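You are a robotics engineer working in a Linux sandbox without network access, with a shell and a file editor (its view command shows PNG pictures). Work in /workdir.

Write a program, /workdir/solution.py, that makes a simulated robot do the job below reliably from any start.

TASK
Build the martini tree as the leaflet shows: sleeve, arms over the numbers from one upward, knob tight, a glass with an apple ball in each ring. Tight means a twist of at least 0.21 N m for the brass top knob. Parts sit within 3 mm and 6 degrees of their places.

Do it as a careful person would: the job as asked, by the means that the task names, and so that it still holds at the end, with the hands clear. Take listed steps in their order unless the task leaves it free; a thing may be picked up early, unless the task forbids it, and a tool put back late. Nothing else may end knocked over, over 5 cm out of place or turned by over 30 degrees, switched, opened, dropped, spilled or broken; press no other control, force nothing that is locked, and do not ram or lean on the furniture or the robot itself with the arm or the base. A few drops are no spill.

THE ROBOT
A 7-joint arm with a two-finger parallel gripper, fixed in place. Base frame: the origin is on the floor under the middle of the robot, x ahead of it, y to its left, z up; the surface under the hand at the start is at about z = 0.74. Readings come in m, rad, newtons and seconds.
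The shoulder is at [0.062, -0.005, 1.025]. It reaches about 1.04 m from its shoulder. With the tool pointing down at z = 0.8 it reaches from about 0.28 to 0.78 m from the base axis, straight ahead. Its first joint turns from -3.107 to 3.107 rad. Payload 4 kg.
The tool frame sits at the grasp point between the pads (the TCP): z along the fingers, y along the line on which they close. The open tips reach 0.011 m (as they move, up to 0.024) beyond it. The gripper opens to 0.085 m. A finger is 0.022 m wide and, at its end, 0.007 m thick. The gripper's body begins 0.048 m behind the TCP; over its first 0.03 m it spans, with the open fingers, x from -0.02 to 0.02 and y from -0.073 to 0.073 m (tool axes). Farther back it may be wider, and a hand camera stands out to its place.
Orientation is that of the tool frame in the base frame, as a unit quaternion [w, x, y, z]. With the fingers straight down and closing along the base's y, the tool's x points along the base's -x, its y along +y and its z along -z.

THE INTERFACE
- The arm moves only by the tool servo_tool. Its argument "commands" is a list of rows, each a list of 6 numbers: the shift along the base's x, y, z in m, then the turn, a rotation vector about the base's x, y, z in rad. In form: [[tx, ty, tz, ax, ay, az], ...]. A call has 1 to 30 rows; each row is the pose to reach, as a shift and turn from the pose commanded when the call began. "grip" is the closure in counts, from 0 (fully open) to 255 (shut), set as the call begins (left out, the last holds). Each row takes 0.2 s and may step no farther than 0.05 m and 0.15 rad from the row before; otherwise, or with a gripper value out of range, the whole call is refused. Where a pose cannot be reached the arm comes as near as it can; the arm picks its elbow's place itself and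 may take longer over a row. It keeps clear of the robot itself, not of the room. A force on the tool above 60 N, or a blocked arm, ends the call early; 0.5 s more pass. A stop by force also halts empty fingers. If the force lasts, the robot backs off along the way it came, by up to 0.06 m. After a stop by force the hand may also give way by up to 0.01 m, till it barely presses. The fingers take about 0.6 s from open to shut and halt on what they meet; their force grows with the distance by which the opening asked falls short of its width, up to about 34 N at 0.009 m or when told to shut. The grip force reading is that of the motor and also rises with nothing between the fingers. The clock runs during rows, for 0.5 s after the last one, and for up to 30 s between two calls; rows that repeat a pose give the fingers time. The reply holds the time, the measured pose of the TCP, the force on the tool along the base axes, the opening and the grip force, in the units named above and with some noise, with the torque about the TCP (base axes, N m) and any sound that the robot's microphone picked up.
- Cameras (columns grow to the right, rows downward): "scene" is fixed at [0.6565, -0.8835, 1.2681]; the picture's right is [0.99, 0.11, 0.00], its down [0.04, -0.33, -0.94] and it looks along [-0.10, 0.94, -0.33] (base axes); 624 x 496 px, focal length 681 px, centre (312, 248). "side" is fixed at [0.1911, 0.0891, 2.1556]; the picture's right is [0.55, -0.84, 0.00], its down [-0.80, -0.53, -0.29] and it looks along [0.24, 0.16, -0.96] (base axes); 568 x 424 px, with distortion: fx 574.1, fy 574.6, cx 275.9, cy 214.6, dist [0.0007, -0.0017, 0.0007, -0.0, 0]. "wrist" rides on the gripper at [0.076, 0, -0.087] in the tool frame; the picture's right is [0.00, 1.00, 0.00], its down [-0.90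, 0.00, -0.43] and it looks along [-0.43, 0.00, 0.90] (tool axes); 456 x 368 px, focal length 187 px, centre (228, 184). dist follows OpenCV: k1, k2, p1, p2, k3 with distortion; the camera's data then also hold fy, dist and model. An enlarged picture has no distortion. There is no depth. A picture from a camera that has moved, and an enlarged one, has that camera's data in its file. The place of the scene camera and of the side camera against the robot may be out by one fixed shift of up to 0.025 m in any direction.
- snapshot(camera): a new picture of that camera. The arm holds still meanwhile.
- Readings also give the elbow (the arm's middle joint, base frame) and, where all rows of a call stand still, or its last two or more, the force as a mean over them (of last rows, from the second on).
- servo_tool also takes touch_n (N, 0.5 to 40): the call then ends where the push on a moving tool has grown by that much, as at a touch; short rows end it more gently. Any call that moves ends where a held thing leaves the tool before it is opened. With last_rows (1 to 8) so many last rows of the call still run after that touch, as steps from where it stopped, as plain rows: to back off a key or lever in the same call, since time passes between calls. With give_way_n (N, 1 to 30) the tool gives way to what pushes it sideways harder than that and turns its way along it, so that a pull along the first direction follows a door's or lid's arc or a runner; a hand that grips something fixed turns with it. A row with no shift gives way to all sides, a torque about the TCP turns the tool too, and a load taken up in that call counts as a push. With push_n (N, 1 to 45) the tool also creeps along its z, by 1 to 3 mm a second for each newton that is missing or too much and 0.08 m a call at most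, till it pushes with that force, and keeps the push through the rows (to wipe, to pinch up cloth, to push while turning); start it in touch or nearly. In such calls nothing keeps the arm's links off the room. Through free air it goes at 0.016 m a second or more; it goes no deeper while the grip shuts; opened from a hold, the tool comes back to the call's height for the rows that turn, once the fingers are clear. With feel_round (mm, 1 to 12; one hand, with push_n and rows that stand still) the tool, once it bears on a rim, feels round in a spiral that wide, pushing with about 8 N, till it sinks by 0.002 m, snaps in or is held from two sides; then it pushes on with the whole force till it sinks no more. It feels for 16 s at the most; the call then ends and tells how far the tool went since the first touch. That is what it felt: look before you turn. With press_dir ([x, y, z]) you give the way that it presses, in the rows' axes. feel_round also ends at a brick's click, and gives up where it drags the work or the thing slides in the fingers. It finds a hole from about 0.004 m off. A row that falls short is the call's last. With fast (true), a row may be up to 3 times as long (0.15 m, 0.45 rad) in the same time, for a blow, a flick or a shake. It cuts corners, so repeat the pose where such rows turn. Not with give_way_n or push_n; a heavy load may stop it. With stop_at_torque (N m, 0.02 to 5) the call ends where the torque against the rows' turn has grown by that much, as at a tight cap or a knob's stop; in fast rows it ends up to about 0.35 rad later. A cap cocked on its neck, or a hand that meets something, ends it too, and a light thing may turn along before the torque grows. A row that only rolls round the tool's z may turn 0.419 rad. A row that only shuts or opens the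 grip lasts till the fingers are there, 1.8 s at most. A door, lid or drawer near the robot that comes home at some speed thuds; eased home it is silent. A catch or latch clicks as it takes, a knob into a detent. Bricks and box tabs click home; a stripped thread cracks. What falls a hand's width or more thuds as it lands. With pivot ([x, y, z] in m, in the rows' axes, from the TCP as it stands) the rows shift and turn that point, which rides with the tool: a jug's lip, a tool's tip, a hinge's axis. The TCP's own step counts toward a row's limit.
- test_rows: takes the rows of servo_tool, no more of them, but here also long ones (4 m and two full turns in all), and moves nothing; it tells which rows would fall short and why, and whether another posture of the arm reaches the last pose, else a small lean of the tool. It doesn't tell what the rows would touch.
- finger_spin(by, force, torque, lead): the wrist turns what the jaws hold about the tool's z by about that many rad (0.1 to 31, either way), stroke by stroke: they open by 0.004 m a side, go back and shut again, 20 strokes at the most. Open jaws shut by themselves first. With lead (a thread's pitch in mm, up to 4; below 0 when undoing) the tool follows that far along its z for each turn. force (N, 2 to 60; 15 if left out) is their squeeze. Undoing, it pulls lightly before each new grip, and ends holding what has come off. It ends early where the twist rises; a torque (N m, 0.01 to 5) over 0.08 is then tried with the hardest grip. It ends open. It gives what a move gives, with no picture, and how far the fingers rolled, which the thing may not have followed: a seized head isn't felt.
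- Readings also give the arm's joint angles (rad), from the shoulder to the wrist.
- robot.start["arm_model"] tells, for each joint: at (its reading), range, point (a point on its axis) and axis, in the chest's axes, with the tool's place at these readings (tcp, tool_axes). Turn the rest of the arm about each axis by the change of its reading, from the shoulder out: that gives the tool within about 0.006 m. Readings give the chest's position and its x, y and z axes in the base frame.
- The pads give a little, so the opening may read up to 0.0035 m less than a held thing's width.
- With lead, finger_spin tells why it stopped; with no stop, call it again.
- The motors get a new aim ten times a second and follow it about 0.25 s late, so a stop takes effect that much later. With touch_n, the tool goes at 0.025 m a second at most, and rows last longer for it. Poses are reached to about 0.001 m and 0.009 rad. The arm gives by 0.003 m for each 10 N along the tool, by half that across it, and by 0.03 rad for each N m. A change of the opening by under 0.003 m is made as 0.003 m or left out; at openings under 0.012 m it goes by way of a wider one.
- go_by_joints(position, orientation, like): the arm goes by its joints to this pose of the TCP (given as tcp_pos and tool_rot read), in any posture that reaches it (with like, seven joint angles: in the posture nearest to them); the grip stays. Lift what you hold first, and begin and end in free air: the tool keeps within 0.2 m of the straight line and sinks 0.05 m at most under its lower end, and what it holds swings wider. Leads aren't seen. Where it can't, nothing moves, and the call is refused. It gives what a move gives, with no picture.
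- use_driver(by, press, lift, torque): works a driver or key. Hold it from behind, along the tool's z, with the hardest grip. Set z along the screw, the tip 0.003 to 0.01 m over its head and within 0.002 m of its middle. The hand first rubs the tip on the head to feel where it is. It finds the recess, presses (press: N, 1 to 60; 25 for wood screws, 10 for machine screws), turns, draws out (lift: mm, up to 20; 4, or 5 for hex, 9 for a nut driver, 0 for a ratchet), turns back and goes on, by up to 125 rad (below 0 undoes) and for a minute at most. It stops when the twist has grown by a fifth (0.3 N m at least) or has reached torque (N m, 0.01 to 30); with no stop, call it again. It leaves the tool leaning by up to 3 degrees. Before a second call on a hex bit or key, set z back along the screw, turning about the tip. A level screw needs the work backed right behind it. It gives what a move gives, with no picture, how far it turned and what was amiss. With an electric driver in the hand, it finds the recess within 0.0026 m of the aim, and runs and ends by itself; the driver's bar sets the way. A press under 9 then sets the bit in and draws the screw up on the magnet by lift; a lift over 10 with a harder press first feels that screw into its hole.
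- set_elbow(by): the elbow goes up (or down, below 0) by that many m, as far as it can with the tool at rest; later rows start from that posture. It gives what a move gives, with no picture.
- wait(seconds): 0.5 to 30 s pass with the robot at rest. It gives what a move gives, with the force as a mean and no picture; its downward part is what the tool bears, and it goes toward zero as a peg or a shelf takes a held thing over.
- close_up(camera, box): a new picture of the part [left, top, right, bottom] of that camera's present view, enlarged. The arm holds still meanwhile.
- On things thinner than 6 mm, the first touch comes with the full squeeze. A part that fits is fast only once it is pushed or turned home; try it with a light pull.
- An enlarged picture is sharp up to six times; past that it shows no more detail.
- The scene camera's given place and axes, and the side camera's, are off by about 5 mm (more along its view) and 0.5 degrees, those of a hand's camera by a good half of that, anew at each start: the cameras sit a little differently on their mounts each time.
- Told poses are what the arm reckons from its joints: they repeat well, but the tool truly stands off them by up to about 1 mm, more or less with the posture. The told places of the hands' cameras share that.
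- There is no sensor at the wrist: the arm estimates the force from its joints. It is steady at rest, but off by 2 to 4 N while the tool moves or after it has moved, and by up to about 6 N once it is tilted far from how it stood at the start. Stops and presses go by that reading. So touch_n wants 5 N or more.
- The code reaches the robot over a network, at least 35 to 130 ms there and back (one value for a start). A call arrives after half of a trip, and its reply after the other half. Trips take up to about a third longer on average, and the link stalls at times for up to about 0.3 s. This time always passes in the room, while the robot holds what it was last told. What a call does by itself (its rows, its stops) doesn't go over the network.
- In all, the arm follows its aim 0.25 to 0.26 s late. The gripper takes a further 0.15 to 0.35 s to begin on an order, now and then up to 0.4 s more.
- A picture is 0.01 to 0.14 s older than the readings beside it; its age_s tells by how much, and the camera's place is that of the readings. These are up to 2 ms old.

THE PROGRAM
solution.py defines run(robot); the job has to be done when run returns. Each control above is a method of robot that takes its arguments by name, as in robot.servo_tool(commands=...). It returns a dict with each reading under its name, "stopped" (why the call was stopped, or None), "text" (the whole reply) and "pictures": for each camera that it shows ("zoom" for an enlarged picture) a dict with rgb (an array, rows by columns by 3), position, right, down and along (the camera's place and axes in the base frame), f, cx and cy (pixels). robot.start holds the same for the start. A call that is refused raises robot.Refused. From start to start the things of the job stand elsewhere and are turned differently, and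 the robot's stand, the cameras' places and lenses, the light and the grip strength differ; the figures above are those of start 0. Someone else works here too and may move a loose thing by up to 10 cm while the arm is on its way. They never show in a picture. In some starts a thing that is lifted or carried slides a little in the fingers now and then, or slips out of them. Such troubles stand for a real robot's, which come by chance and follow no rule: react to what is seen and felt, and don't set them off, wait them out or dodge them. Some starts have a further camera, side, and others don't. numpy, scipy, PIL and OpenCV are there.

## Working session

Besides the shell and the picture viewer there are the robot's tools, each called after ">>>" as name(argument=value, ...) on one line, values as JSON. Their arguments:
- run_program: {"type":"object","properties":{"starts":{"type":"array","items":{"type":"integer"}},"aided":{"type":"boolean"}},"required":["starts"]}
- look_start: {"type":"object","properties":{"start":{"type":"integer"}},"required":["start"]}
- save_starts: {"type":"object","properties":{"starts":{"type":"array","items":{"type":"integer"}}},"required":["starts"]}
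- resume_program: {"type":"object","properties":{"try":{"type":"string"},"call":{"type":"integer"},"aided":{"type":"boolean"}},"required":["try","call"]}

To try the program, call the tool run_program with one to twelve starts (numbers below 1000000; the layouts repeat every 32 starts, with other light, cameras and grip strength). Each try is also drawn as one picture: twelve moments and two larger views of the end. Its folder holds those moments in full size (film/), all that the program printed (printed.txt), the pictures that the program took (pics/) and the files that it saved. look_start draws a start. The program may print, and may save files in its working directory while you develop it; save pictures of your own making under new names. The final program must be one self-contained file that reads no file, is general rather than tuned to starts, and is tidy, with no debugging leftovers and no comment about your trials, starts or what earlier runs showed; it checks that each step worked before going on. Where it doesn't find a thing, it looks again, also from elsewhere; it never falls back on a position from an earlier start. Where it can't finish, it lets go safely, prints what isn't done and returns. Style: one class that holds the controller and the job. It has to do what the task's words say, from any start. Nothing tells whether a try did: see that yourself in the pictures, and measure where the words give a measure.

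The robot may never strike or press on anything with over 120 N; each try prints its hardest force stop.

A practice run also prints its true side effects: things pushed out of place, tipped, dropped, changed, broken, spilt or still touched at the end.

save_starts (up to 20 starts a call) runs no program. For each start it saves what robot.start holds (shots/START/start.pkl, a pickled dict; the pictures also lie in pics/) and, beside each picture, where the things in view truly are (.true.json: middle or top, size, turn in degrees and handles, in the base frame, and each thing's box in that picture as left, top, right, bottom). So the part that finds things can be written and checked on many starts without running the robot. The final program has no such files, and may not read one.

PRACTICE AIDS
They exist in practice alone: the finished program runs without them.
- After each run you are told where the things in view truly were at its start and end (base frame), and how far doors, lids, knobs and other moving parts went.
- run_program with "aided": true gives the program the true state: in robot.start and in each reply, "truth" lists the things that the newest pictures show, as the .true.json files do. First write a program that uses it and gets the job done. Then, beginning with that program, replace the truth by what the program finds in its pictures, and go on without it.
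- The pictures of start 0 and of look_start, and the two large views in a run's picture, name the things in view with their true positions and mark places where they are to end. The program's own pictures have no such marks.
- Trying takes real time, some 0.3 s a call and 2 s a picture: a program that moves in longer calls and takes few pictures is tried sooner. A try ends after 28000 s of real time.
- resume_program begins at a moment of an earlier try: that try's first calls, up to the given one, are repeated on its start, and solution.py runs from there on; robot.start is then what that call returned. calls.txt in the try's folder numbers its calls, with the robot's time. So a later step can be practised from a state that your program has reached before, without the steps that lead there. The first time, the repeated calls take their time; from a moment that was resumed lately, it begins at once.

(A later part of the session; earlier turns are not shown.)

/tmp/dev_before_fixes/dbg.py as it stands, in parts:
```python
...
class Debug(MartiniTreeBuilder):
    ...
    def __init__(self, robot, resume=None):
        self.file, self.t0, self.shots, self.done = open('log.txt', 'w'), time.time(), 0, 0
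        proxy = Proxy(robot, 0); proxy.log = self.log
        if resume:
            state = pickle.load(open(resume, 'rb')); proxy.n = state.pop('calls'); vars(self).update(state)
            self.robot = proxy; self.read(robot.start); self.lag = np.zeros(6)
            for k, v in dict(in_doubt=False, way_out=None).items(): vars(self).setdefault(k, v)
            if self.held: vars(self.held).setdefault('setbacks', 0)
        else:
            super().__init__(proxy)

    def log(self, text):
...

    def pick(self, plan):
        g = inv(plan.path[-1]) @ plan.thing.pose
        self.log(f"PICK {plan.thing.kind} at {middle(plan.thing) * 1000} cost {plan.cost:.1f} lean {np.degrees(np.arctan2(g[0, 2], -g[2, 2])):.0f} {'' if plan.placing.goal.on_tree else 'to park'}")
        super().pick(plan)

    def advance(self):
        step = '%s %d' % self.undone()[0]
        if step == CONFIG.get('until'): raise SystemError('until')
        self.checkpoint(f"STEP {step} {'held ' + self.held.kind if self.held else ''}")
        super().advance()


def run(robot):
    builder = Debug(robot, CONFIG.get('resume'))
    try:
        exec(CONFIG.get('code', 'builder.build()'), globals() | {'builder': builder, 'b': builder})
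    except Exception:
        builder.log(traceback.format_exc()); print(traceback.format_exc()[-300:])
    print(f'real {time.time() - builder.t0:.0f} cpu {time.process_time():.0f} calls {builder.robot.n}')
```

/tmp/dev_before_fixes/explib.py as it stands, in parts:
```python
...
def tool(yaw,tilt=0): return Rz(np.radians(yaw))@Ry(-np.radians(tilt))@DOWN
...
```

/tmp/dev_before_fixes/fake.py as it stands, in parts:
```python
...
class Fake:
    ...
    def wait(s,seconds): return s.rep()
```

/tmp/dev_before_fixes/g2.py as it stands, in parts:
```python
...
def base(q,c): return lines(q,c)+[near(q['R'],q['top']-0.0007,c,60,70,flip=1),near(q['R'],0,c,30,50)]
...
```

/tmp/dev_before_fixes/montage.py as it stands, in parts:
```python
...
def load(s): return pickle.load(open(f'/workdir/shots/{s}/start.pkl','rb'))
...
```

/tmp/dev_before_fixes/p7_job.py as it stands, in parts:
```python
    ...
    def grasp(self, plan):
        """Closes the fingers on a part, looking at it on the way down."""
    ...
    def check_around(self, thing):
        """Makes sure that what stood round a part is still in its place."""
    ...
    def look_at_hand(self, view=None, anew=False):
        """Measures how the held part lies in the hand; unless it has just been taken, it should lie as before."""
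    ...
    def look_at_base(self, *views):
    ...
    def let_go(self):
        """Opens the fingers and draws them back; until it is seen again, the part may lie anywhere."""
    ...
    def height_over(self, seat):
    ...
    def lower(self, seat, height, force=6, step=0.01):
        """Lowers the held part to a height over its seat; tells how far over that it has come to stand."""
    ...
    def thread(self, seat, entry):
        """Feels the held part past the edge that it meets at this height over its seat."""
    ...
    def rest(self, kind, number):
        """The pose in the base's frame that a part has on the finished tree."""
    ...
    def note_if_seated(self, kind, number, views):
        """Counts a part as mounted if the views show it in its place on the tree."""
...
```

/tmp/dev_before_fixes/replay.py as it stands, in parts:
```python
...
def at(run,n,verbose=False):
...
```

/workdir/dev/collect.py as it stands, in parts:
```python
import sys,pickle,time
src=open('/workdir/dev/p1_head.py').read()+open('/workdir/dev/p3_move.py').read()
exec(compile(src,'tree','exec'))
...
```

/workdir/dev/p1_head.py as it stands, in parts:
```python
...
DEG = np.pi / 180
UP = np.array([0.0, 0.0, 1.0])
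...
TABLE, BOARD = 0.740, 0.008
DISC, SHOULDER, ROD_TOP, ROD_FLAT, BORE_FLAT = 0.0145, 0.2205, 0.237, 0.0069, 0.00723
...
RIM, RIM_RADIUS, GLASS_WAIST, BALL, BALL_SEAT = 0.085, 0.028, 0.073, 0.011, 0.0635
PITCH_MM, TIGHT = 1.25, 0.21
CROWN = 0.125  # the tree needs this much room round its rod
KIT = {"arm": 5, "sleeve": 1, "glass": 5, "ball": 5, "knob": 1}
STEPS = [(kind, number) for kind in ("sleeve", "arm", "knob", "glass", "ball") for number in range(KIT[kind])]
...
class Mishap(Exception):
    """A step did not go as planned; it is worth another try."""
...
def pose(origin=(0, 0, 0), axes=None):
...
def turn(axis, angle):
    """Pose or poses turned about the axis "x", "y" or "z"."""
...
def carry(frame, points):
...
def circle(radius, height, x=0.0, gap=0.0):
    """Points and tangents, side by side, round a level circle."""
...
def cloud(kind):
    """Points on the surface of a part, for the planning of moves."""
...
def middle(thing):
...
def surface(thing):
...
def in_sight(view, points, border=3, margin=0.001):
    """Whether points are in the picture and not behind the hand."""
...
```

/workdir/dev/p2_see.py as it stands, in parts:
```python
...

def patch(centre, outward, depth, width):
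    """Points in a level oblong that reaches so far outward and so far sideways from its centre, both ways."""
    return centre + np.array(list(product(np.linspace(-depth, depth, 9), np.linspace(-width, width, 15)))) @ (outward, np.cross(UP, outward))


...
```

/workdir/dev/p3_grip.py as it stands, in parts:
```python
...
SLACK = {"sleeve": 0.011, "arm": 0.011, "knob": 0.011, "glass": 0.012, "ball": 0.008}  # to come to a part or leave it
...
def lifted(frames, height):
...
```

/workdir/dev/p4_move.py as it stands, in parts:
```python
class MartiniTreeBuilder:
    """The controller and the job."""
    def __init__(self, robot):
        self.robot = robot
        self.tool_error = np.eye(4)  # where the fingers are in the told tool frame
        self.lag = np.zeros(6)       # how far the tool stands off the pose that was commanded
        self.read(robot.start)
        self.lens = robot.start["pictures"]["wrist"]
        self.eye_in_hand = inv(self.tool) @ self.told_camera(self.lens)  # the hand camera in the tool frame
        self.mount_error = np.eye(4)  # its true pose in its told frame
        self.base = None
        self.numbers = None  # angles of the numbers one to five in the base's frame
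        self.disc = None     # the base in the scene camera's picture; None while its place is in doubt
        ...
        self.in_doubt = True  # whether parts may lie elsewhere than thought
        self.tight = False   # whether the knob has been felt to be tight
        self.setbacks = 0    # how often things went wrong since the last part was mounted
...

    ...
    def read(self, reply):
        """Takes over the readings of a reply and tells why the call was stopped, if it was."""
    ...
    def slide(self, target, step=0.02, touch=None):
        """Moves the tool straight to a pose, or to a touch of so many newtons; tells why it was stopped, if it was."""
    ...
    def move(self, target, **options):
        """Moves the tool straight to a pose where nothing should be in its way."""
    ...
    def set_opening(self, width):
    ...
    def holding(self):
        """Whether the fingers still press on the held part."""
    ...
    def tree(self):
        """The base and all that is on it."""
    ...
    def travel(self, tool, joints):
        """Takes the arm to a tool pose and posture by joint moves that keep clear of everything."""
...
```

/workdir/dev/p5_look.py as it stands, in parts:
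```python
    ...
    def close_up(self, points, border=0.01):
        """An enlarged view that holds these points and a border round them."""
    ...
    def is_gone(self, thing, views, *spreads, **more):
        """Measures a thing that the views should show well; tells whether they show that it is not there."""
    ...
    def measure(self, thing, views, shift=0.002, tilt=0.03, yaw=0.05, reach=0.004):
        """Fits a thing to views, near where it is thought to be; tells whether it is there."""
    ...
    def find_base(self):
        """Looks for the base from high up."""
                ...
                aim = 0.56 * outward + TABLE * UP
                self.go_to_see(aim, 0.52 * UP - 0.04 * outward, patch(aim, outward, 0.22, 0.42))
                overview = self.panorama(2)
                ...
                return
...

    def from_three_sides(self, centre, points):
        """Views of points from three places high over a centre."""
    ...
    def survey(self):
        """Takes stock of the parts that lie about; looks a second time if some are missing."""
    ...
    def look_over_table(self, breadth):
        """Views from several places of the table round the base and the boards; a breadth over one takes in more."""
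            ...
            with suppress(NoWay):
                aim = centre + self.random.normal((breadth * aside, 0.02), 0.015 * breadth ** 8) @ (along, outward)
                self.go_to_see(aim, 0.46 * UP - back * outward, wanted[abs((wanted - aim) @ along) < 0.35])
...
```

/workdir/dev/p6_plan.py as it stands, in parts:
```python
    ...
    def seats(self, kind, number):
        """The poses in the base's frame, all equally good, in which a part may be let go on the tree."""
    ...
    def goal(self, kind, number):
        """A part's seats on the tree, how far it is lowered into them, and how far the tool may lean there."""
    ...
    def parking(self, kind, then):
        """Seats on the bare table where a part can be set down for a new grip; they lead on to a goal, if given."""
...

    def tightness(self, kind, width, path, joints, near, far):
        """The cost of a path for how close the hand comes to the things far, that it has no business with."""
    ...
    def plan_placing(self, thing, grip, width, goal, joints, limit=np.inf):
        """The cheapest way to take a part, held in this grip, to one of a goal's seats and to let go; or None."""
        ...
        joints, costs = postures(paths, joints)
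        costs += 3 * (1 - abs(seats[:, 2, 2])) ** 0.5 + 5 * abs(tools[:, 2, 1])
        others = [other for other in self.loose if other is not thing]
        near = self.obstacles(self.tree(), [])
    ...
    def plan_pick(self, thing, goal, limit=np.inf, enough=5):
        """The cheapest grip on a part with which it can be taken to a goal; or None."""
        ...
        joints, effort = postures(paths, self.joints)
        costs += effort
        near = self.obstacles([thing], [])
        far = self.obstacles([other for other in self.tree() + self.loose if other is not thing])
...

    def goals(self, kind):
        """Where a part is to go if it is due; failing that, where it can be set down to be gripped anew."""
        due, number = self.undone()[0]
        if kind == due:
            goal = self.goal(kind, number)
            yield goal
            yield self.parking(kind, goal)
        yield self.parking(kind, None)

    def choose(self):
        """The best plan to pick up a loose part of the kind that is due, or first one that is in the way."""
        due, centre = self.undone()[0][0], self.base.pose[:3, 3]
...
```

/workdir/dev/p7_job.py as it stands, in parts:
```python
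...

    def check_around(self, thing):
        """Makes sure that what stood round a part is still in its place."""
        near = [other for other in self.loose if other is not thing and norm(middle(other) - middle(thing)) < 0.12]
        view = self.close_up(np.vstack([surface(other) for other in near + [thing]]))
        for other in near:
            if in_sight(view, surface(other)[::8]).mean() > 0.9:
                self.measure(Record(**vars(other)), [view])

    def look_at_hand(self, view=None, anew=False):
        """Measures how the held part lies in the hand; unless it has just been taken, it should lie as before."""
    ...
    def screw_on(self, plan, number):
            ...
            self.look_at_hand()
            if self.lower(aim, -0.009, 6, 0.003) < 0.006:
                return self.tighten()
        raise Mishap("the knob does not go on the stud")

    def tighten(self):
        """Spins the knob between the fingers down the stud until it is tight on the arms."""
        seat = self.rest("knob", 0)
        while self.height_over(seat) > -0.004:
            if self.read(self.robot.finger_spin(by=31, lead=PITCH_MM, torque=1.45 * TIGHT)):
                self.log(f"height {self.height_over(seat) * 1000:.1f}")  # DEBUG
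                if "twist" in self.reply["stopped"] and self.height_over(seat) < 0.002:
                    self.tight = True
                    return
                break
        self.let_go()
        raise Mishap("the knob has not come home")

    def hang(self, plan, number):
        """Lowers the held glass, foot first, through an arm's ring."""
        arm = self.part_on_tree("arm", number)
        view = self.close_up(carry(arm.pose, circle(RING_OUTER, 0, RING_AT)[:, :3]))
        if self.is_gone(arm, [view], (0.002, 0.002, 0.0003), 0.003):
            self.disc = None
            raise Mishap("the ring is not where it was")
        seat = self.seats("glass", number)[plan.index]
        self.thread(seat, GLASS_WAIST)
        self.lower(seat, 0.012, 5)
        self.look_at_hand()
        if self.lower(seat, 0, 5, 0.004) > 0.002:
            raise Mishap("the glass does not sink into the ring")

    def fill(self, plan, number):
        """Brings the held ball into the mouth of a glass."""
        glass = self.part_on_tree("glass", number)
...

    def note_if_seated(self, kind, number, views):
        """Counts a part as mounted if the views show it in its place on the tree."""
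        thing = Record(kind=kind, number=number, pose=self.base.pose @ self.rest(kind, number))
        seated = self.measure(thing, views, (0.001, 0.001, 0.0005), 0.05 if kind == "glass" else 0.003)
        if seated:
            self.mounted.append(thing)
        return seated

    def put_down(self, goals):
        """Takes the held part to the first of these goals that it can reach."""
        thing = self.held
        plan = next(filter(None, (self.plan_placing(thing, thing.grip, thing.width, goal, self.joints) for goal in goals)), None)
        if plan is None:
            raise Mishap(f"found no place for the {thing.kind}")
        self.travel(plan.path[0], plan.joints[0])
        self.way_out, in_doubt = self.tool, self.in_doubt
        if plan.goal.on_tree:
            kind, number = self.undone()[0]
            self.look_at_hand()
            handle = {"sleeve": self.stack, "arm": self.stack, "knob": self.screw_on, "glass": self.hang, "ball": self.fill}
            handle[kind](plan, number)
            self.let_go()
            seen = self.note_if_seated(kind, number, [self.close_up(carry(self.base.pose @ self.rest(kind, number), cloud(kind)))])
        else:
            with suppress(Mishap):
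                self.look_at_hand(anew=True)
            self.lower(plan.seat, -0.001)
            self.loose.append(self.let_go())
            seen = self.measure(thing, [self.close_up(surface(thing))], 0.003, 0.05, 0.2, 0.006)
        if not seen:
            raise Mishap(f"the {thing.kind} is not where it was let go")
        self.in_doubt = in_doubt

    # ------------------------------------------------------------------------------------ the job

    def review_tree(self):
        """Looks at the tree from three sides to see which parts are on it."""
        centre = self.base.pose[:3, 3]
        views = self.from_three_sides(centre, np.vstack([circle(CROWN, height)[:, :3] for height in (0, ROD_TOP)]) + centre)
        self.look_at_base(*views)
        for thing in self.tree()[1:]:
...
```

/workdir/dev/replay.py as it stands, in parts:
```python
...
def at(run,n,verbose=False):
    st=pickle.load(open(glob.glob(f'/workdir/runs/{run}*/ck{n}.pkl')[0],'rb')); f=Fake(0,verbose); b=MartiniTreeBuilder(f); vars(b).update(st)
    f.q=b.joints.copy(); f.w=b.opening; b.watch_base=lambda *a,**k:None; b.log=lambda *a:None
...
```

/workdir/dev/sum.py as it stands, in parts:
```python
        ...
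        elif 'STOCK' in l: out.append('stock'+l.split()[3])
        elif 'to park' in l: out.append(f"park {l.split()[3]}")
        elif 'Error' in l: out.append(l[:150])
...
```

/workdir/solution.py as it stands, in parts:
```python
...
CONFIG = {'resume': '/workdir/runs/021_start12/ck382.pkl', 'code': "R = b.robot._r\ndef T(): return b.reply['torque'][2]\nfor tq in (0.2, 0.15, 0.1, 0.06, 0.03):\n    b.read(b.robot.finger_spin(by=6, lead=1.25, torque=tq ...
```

```bash
cd /workdir; cat > dev/ed.py <<'EOF'
def rep(f, a, b):
    p='/workdir/dev/'+f; s=open(p).read(); assert s.count(a)==1,(f,a,s.count(a)); open(p,'w').write(s.replace(a,b))
def span(f, a, b, new):
    p='/workdir/dev/'+f; s=open(p).read(); assert s.count(a)==1,(f,a,s.count(a)); i=s.index(a); j=s.index(b,i+1) if b else len(s); open(p,'w').write(s[:i]+new+s[j:])
EOF
cat > /tmp/e2.py <<'EOF'
exec(open('/workdir/dev/ed.py').read())
rep('p2_see.py','def patch(centre, outward, depth, width):','def oblong(centre, outward, depth, width):')
rep('p2_see.py','''    return centre + np.array(list(product(np.linspace(-depth, depth, 9), np.linspace(-width, width, 15)))) @ (outward, np.cross(UP, outward))''',
'''    offsets = list(product(np.linspace(-depth, depth, 9), np.linspace(-width, width, 15)))
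    return centre + np.array(offsets) @ (outward, np.cross(UP, outward))''')
rep('p5_look.py','patch(aim, outward','oblong(aim, outward'); rep('p5_look.py','patch(centre, outward','oblong(centre, outward')
rep('p5_look.py','0.015 * breadth ** 8)','0.02)')

# ---- planning
rep('p6_plan.py','''        costs += 3 * (1 - abs(seats[:, 2, 2])) ** 0.5 + 5 * abs(tools[:, 2, 1])
''','''        costs += 3 * (1 - abs(seats[:, 2, 2])) ** 0.5 + 5 * abs(tools[:, 2, 1]) + self.whim(len(costs))
''')
rep('p6_plan.py','''        costs += effort
''','''        costs += effort + self.whim(len(costs))
''')
rep('p6_plan.py','''    def tightness(''','''    def whim(self, count):
        """Random costs that grow with the setbacks, so that what went wrong is not done the same way again."""
        return self.random.uniform(0, np.clip(self.setbacks - 1, 0, 4), count)

    def tightness(''')
span('p6_plan.py','    def goals(self, kind):','    def choose','''    def goals(self, kind):
        """Where a part is to go if it is due; failing that, where it can be set down to be gripped anew."""
        due, number = self.undone()[0]
        if kind == due:
            yield (goal := self.goal(kind, number))
            yield (goal := self.parking(kind, goal))
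            yield self.parking(kind, goal)
            self.setbacks += 1
        yield self.parking(kind, None)

''')

# ---- handling
span('p7_job.py','    def check_around','    def look_at_hand','''    def check_around(self, thing):
        """Makes sure that what stood round a part is still in its place."""
        near = [other for other in self.loose if other is not thing and norm(middle(other) - middle(thing)) < 0.12]
        view = self.close_up(np.vstack([surface(other) for other in near + [thing]]))
        for other in near:
            if in_sight(view, surface(other)[::8]).mean() > 0.9 and self.setbacks < 3 and self.is_gone(other, [view]):
                raise Mishap(f"a {other.kind} near the {thing.kind} is not where it was")

''')
span('p7_job.py','''            if self.lower(aim, -0.009, 6, 0.003) < 0.006:''','    def hang','''            if self.lower(aim, -0.009, 6, 0.003) < 0.006:
                return self.tighten(plan, number)
        raise Mishap("the knob does not go on the stud")

    def twist(self):
        """Turns the knob on a little with the hardest grip and tells the twist, by the torque that letting go takes off."""
        self.set_opening(0)
        self.move(self.tool @ turn("z", 0.12))
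        wound = self.reply["torque"][2]
        self.set_opening(self.held.width + SLACK["knob"])
        return wound - self.reply["torque"][2]

    def tighten(self, plan, number):
        """Spins the knob between the fingers down the stud until it is tight on the arms."""
        heights = [self.height_over(self.rest("knob", number))]
        for _ in range(6):
            stopped = self.read(self.robot.finger_spin(by=31, lead=PITCH_MM, torque=1.35 * TIGHT)) or ""
            heights.append(self.height_over(self.rest("knob", number)))
            if stopped or heights[-1] > max(heights[-2] - 0.0005, -0.004):
                break
        self.log(f"heights {np.array(heights) * 1000}")  # DEBUG
        if heights[-1] > 0.0015:
            self.read(self.robot.finger_spin(by=-31, lead=-PITCH_MM))
            raise Mishap("the knob does not run down the stud")
        self.tight = "rose to the torque" in stopped or any(self.twist() > 1.1 * TIGHT for _ in range(3))

''')
rep('p7_job.py','''        self.thread(seat, GLASS_WAIST)
        self.lower(seat, 0.012, 5)
''','''        self.thread(seat, GLASS_WAIST)
        self.settle(plan, number)

    def settle(self, plan, number):
        """Sets the held glass, whose stem is in the ring, upright into it."""
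        seat = self.seats("glass", number)[plan.index]
        self.lower(seat, 0.012, 5)
''')
span('p7_job.py','    def note_if_seated','def run(robot)','''    def note_if_seated(self, kind, number, views):
        """Counts a part as mounted if the views show it in its place on the tree; a slack knob may stand higher."""
        seated = []
        for height in (0, 0.004, 0.008) if kind == "knob" and not self.tight else (0,):
            thing = Record(kind=kind, number=number, pose=lifted(self.base.pose @ self.rest(kind, number), height))
            if self.measure(thing, views, (0.001, 0.001, 0.0005), 0.05 if kind == "glass" else 0.003):
                seated.append(thing)
        self.mounted += sorted(seated, key=lambda thing: thing.score)[-1:]
        return bool(seated)

    def mount(self, plan, work):
        """Does this work with the held part on the tree, lets go and sees that the part is in its place."""
        kind, number = self.undone()[0]
        work(plan, number)
        self.let_go()
        view = self.close_up(carry(self.base.pose @ self.rest(kind, number), cloud(kind)))
        if not self.note_if_seated(kind, number, [view]):
            raise Mishap(f"the {kind} is not in its place on the tree")

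    def park(self, plan):
        """Sets the held part down on the table, lets go and sees how it lies."""
        with suppress(Mishap):
            self.look_at_hand(anew=True)
        self.lower(plan.seat, -0.001)
        thing = self.let_go()
        self.loose.append(thing)
        view = self.close_up(surface(thing))
        if not any(self.measure(thing, [view], 0.003, 0.05, 0.2, reach) for reach in (0.003, 0.007)):
            raise Mishap(f"the {thing.kind} is not where it was let go")

    def put_down(self, goals):
        """Takes the held part to the first of these goals that it can reach."""
        thing, in_doubt = self.held, self.in_doubt
        plans = (self.plan_placing(thing, thing.grip, thing.width, goal, self.joints) for goal in goals)
        plan = next(filter(None, plans), None)
        if plan is None:
            raise Mishap(f"found no place for the {thing.kind}")
        self.travel(plan.path[0], plan.joints[0])
        self.way_out = self.tool
        if plan.goal.on_tree:
            self.look_at_hand()
            self.mount(plan, {"knob": self.screw_on, "glass": self.hang, "ball": self.fill}.get(thing.kind, self.stack))
        else:
            self.park(plan)
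        self.in_doubt = in_doubt

    def amiss(self):
        """The parts on the tree that need a hand: a knob that is not tight, and glasses that hang askew."""
        return [thing for thing in self.mounted if thing.kind == "knob" and not self.tight
                or thing.kind == "glass" and thing.pose[2, 2] < np.cos(ASKEW)]

    def mend(self, thing):
        """Takes hold of a part on the tree again, to tighten it or to set it upright."""
        self.setbacks += 1
        plan = self.plan_pick(thing, self.goal(thing.kind, thing.number))
        if plan is None:
            self.in_doubt = True
            raise Mishap(f"found no grip on the {thing.kind} on the tree")
        self.grasp(plan)
        self.mount(plan.placing, self.tighten if thing.kind == "knob" else self.settle)
        self.in_doubt = False

    # ------------------------------------------------------------------------------------ the job

    def review_tree(self):
        """Looks at the tree from three sides to see which parts are on it."""
        centre = self.base.pose[:3, 3]
        views = self.from_three_sides(centre, np.vstack([circle(CROWN, height)[:, :3] for height in (0, ROD_TOP)]) + centre)
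        self.look_at_base(*views)
        for thing in self.tree()[1:]:
            if thing.kind == "arm":
                self.measure(thing, views, (0.0005, 0.0005, 0.0003), 0.003, reach=0.006)
            if thing.kind in ("glass", "ball") and self.is_gone(thing, views, 0.001, 0.05):
                self.mounted = [other for other in self.mounted if other is not thing]
        undone = self.undone()
        for kind, number in [step for step in undone if step == undone[0] or step[0] == undone[0][0] == "ball"]:
            self.note_if_seated(kind, number, views)
        self.reviewed = True

    def advance(self):
        """Does the next thing that has to be done."""
        if self.disc is None:
            self.find_base()
        elif self.held:
            self.put_down(self.goals(self.held.kind) if self.held.setbacks < 3 else [self.parking(self.held.kind, None)])
        elif self.in_doubt:
            if self.table is not None:
                self.review_tree()
            self.survey()
        elif not self.reviewed and self.undone()[:1] in ([("glass", 0)], [("ball", 0)], []):
            self.review_tree()
        elif self.amiss():
            self.mend(self.amiss()[0])
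        else:
            self.pick(self.choose())

    def back_out(self):
        """Gets the hand into free air after a mishap."""
        self.setbacks += 1
        self.read(self.robot.wait(seconds=0.5))
        if self.held and not self.holding():
            self.set_opening(self.held.width + SLACK[self.held.kind])
            self.held, self.in_doubt = None, True
        if self.held:
            self.held.setbacks += 1
        if self.way_out is not None:
            self.slide(self.way_out, 0.01, 20)

    def empty_hand(self):
        """Sets down what the hand still holds: on a bare place, or else on what is under it."""
        with suppress(Mishap, self.robot.Refused):
            self.put_down([self.parking(self.held.kind, None)])
        with suppress(Mishap, self.robot.Refused):
            if self.held:
                self.slide(lifted(self.tool, TABLE - self.tool[2, 3]), touch=6)
                self.let_go()

    def build(self):
        """Works until the tree is seen to be complete or nothing more comes of it, and says what is left undone."""
        fewest, fruitless = len(STEPS), 0
        while (self.undone() or self.amiss() or not self.reviewed) and fruitless < 40:
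            try:
                self.advance()
            except (Mishap, self.robot.Refused) as mishap:
                self.log(f"MISHAP {mishap}")  # DEBUG
                print(f"Trying again: {str(mishap).split(';')[0]}.")
                if CONFIG.get("strict"): return  # DEBUG
                self.back_out()
            fruitless += 1
            if len(self.undone()) < fewest:
                fewest, fruitless, self.setbacks = len(self.undone()), 0, 0
        if self.held:
            self.empty_hand()
        left = [f"{kind} {number + 1}" for kind, number in self.undone() + [(part.kind, part.number) for part in self.amiss()]]
        print(f"Not done: {', '.join(left)}." if left else "The martini tree is built.")


''')
rep('p7_job.py','''        kind, number = self.undone()[0]
        work(plan, number)
''','''        kind, number = self.undone()[0]
        self.reviewed = False
        work(plan, number)
''')
rep('p4_move.py','''        self.tight = False ''','''        self.reviewed = False  # whether the tree has been looked over since it was last worked on
        self.tight = False ''')
rep('p1_head.py','''CROWN = 0.125 ''','''ASKEW = 3.5 * DEG  # a glass that leans more is set into its ring again
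CROWN = 0.125 ''')
# ---- debug
rep('dbg.py',"""        step = '%s %d' % self.undone()[0]""","""        step = '%s %d' % (self.undone() + [('end', 0)])[0]""")
rep('dbg.py',"dict(in_doubt=False, way_out=None)","dict(in_doubt=False, way_out=None, tight=any(t.kind == 'knob' for t in self.mounted), reviewed=False, setbacks=0)")
rep('dbg.py',"""    print(f'real ""","""    truth = builder.robot._r.snapshot(camera='scene').get('truth')
    if truth:
        builder.log('TRUTH ' + json.dumps([(t['name'].split()[-1], t['centre'], t['yaw'], t['tilt'], t['foot_top_z']) for t in truth]))
    print(f'real """)
rep('dbg.py',"""    def pick(self, plan):""","""    def mend(self, thing):
        self.log(f'MEND {thing.kind} {thing.number} tilt {np.degrees(np.arccos(thing.pose[2, 2])):.1f}'); super().mend(thing)

    def pick(self, plan):""")
rep('replay.py',"vars(b).update(st)","vars(b).update(st); b.t0=0")
rep('sum.py',"        elif 'to park' in l","        elif 'MEND' in l: out.append(' '.join(l.split()[2:]))\n        elif 'to park' in l")
EOF
python /tmp/e2.py; python dev/make.py; cat > dev/t_r.py <<'EOF'
exec(open('/workdir/dev/replay.py').read())
np.set_printoptions(precision=2,suppress=True,linewidth=200)
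# regrip of the lying knob
for run,ck in (('021_start4',332),('021_start12',301)):
    b=at(run,ck)
    for k in range(4):
        t0=time.time(); p=b.choose(); th=p.thing; grip=inv(p.path[-1])@th.pose
        print(run,'pick',th.pose[:3,3],'axis',th.pose[:3,2],'cost %.1f'%p.cost,'tree',p.placing.goal.on_tree,'%.0fs'%(time.time()-t0),end=' ')
        if p.placing.goal.on_tree: print(); break
        b.joints=p.joints[0]; b.loose=[o for o in b.loose if o is not th]; t0=time.time()
        pl=next(filter(None,(b.plan_placing(th,grip,p.width,g,b.joints) for g in b.goals(th.kind))))
        th.pose=b.base.pose@pl.seat; b.loose.append(th); print('-> %.0fs'%(time.time()-t0),b.setbacks)
b=at('021_start2',694); th=b.held
pl=next(filter(None,(b.plan_placing(th,th.grip,th.width,g,b.joints) for g in b.goals(th.kind)))); b.travel(pl.path[0],pl.joints[0]); print('start2 ok',b.robot.n)
# coverage of the survey
for d in sorted(glob.glob('/workdir/runs/021*')):
    cks=sorted(int(os.path.basename(f)[2:-4]) for f in glob.glob(d+'/ck*.pkl')); run=d.split('/')[-1]+'/'
    L=next(s for s in (pickle.load(open(f'{d}/ck{n}.pkl','rb')) for n in cks) if s['loose'])['loose']
    out=[]
    for ck,br in ((cks[1],1),(cks[3],1),(cks[3],1.1)):
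        st=pickle.load(open(f'{d}/ck{ck}.pkl','rb')); f=Fake(0); b=MartiniTreeBuilder(f); vars(b).update(st); f.q=b.joints.copy(); b.opening=f.w=0.085; b.watch_base=lambda *a,**k:None
        b.panorama=lambda: Record(camera=b.tool@b.eye_in_hand,focal=3*b.lens['f'],centre=np.array([684,552]),image=np.zeros((733,1368,0)),tool=b.tool,opening=0.085)
        V=b.look_over_table(br); c=sum(in_sight(v,np.array([middle(t) for t in L]),30).astype(int) for v in V)
        out.append(f'{len(V)}v min{np.sort(c)[:3]} base{sum(in_sight(v,b.base.pose[None,:3,3],60)[0] for v in V)} z{np.mean([v.camera[2,3]-TABLE for v in V]):.2f} t{f.t:.0f}')
    print(run,out)
EOF
OMP_NUM_THREADS=1 timeout 550 python dev/t_r.py
```

```text
021_start4 pick [0.47 0.42 0.75] axis [-0.5   0.86 -0.06] cost 5.5 tree False 16s -> 36s 0
021_start4 pick [ 0.4  -0.49  0.75] axis [0.87 0.5  0.  ] cost 2.0 tree False 0s -> 0s 0
021_start4 pick [0.45 0.38 0.74] axis [ 0. -0.  1.] cost 0.6 tree True 0s 
021_start12 pick [0.36 0.27 0.76] axis [ 0.87 -0.5  -0.05] cost 5.6 tree False 40s -> 13s 0
021_start12 pick [0.24 0.4  0.75] axis [ 0.5  -0.87  0.  ] cost 2.3 tree False 0s -> 0s 0
021_start12 pick [0.25 0.38 0.74] axis [0. 0. 1.] cost 0.8 tree True 0s 
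start2 ok 2
021_start1/ ['7v min[4 4 4] base5 z0.48 t45', '7v min[4 4 4] base5 z0.47 t34', '7v min[3 3 3] base5 z0.46 t33']
021_start12/ ['7v min[3 4 4] base5 z0.46 t38', '7v min[4 4 4] base5 z0.46 t30', '7v min[2 2 3] base4 z0.46 t31']
021_start2/ ['7v min[2 3 3] base5 z0.46 t26', '7v min[3 3 3] base4 z0.46 t38', '7v min[2 3 3] base4 z0.46 t45']
021_start21/ ['7v min[4 4 4] base4 z0.49 t33', '7v min[3 4 4] base6 z0.46 t52', '7v min[3 4 4] base4 z0.46 t39']
021_start25/ ['7v min[3 3 3] base5 z0.48 t37', '7v min[4 4 4] base5 z0.46 t31', '7v min[3 3 3] base4 z0.45 t30']
021_start3/ ['7v min[1 4 4] base5 z0.46 t27', '7v min[2 4 4] base5 z0.46 t29', '7v min[2 2 3] base4 z0.46 t41']
021_start4/ ['7v min[3 3 3] base5 z0.48 t29', '7v min[3 4 4] base5 z0.46 t49', '7v min[3 3 3] base4 z0.47 t41']
021_start6/ ['7v min[3 4 5] base6 z0.46 t35', '7v min[3 4 4] base5 z0.46 t47', '7v min[3 3 3] base5 z0.45 t54']
```

```bash
cd /workdir; ls; wc -l dev/p*_*.py solution.py
```

```text
dev
pics
runs
shots
solution.py
start0
   403 dev/p1_head.py
   408 dev/p2_see.py
    55 dev/p3_grip.py
   200 dev/p4_move.py
   214 dev/p5_look.py
   149 dev/p6_plan.py
   326 dev/p7_job.py
  1859 solution.py
  3614 total
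```

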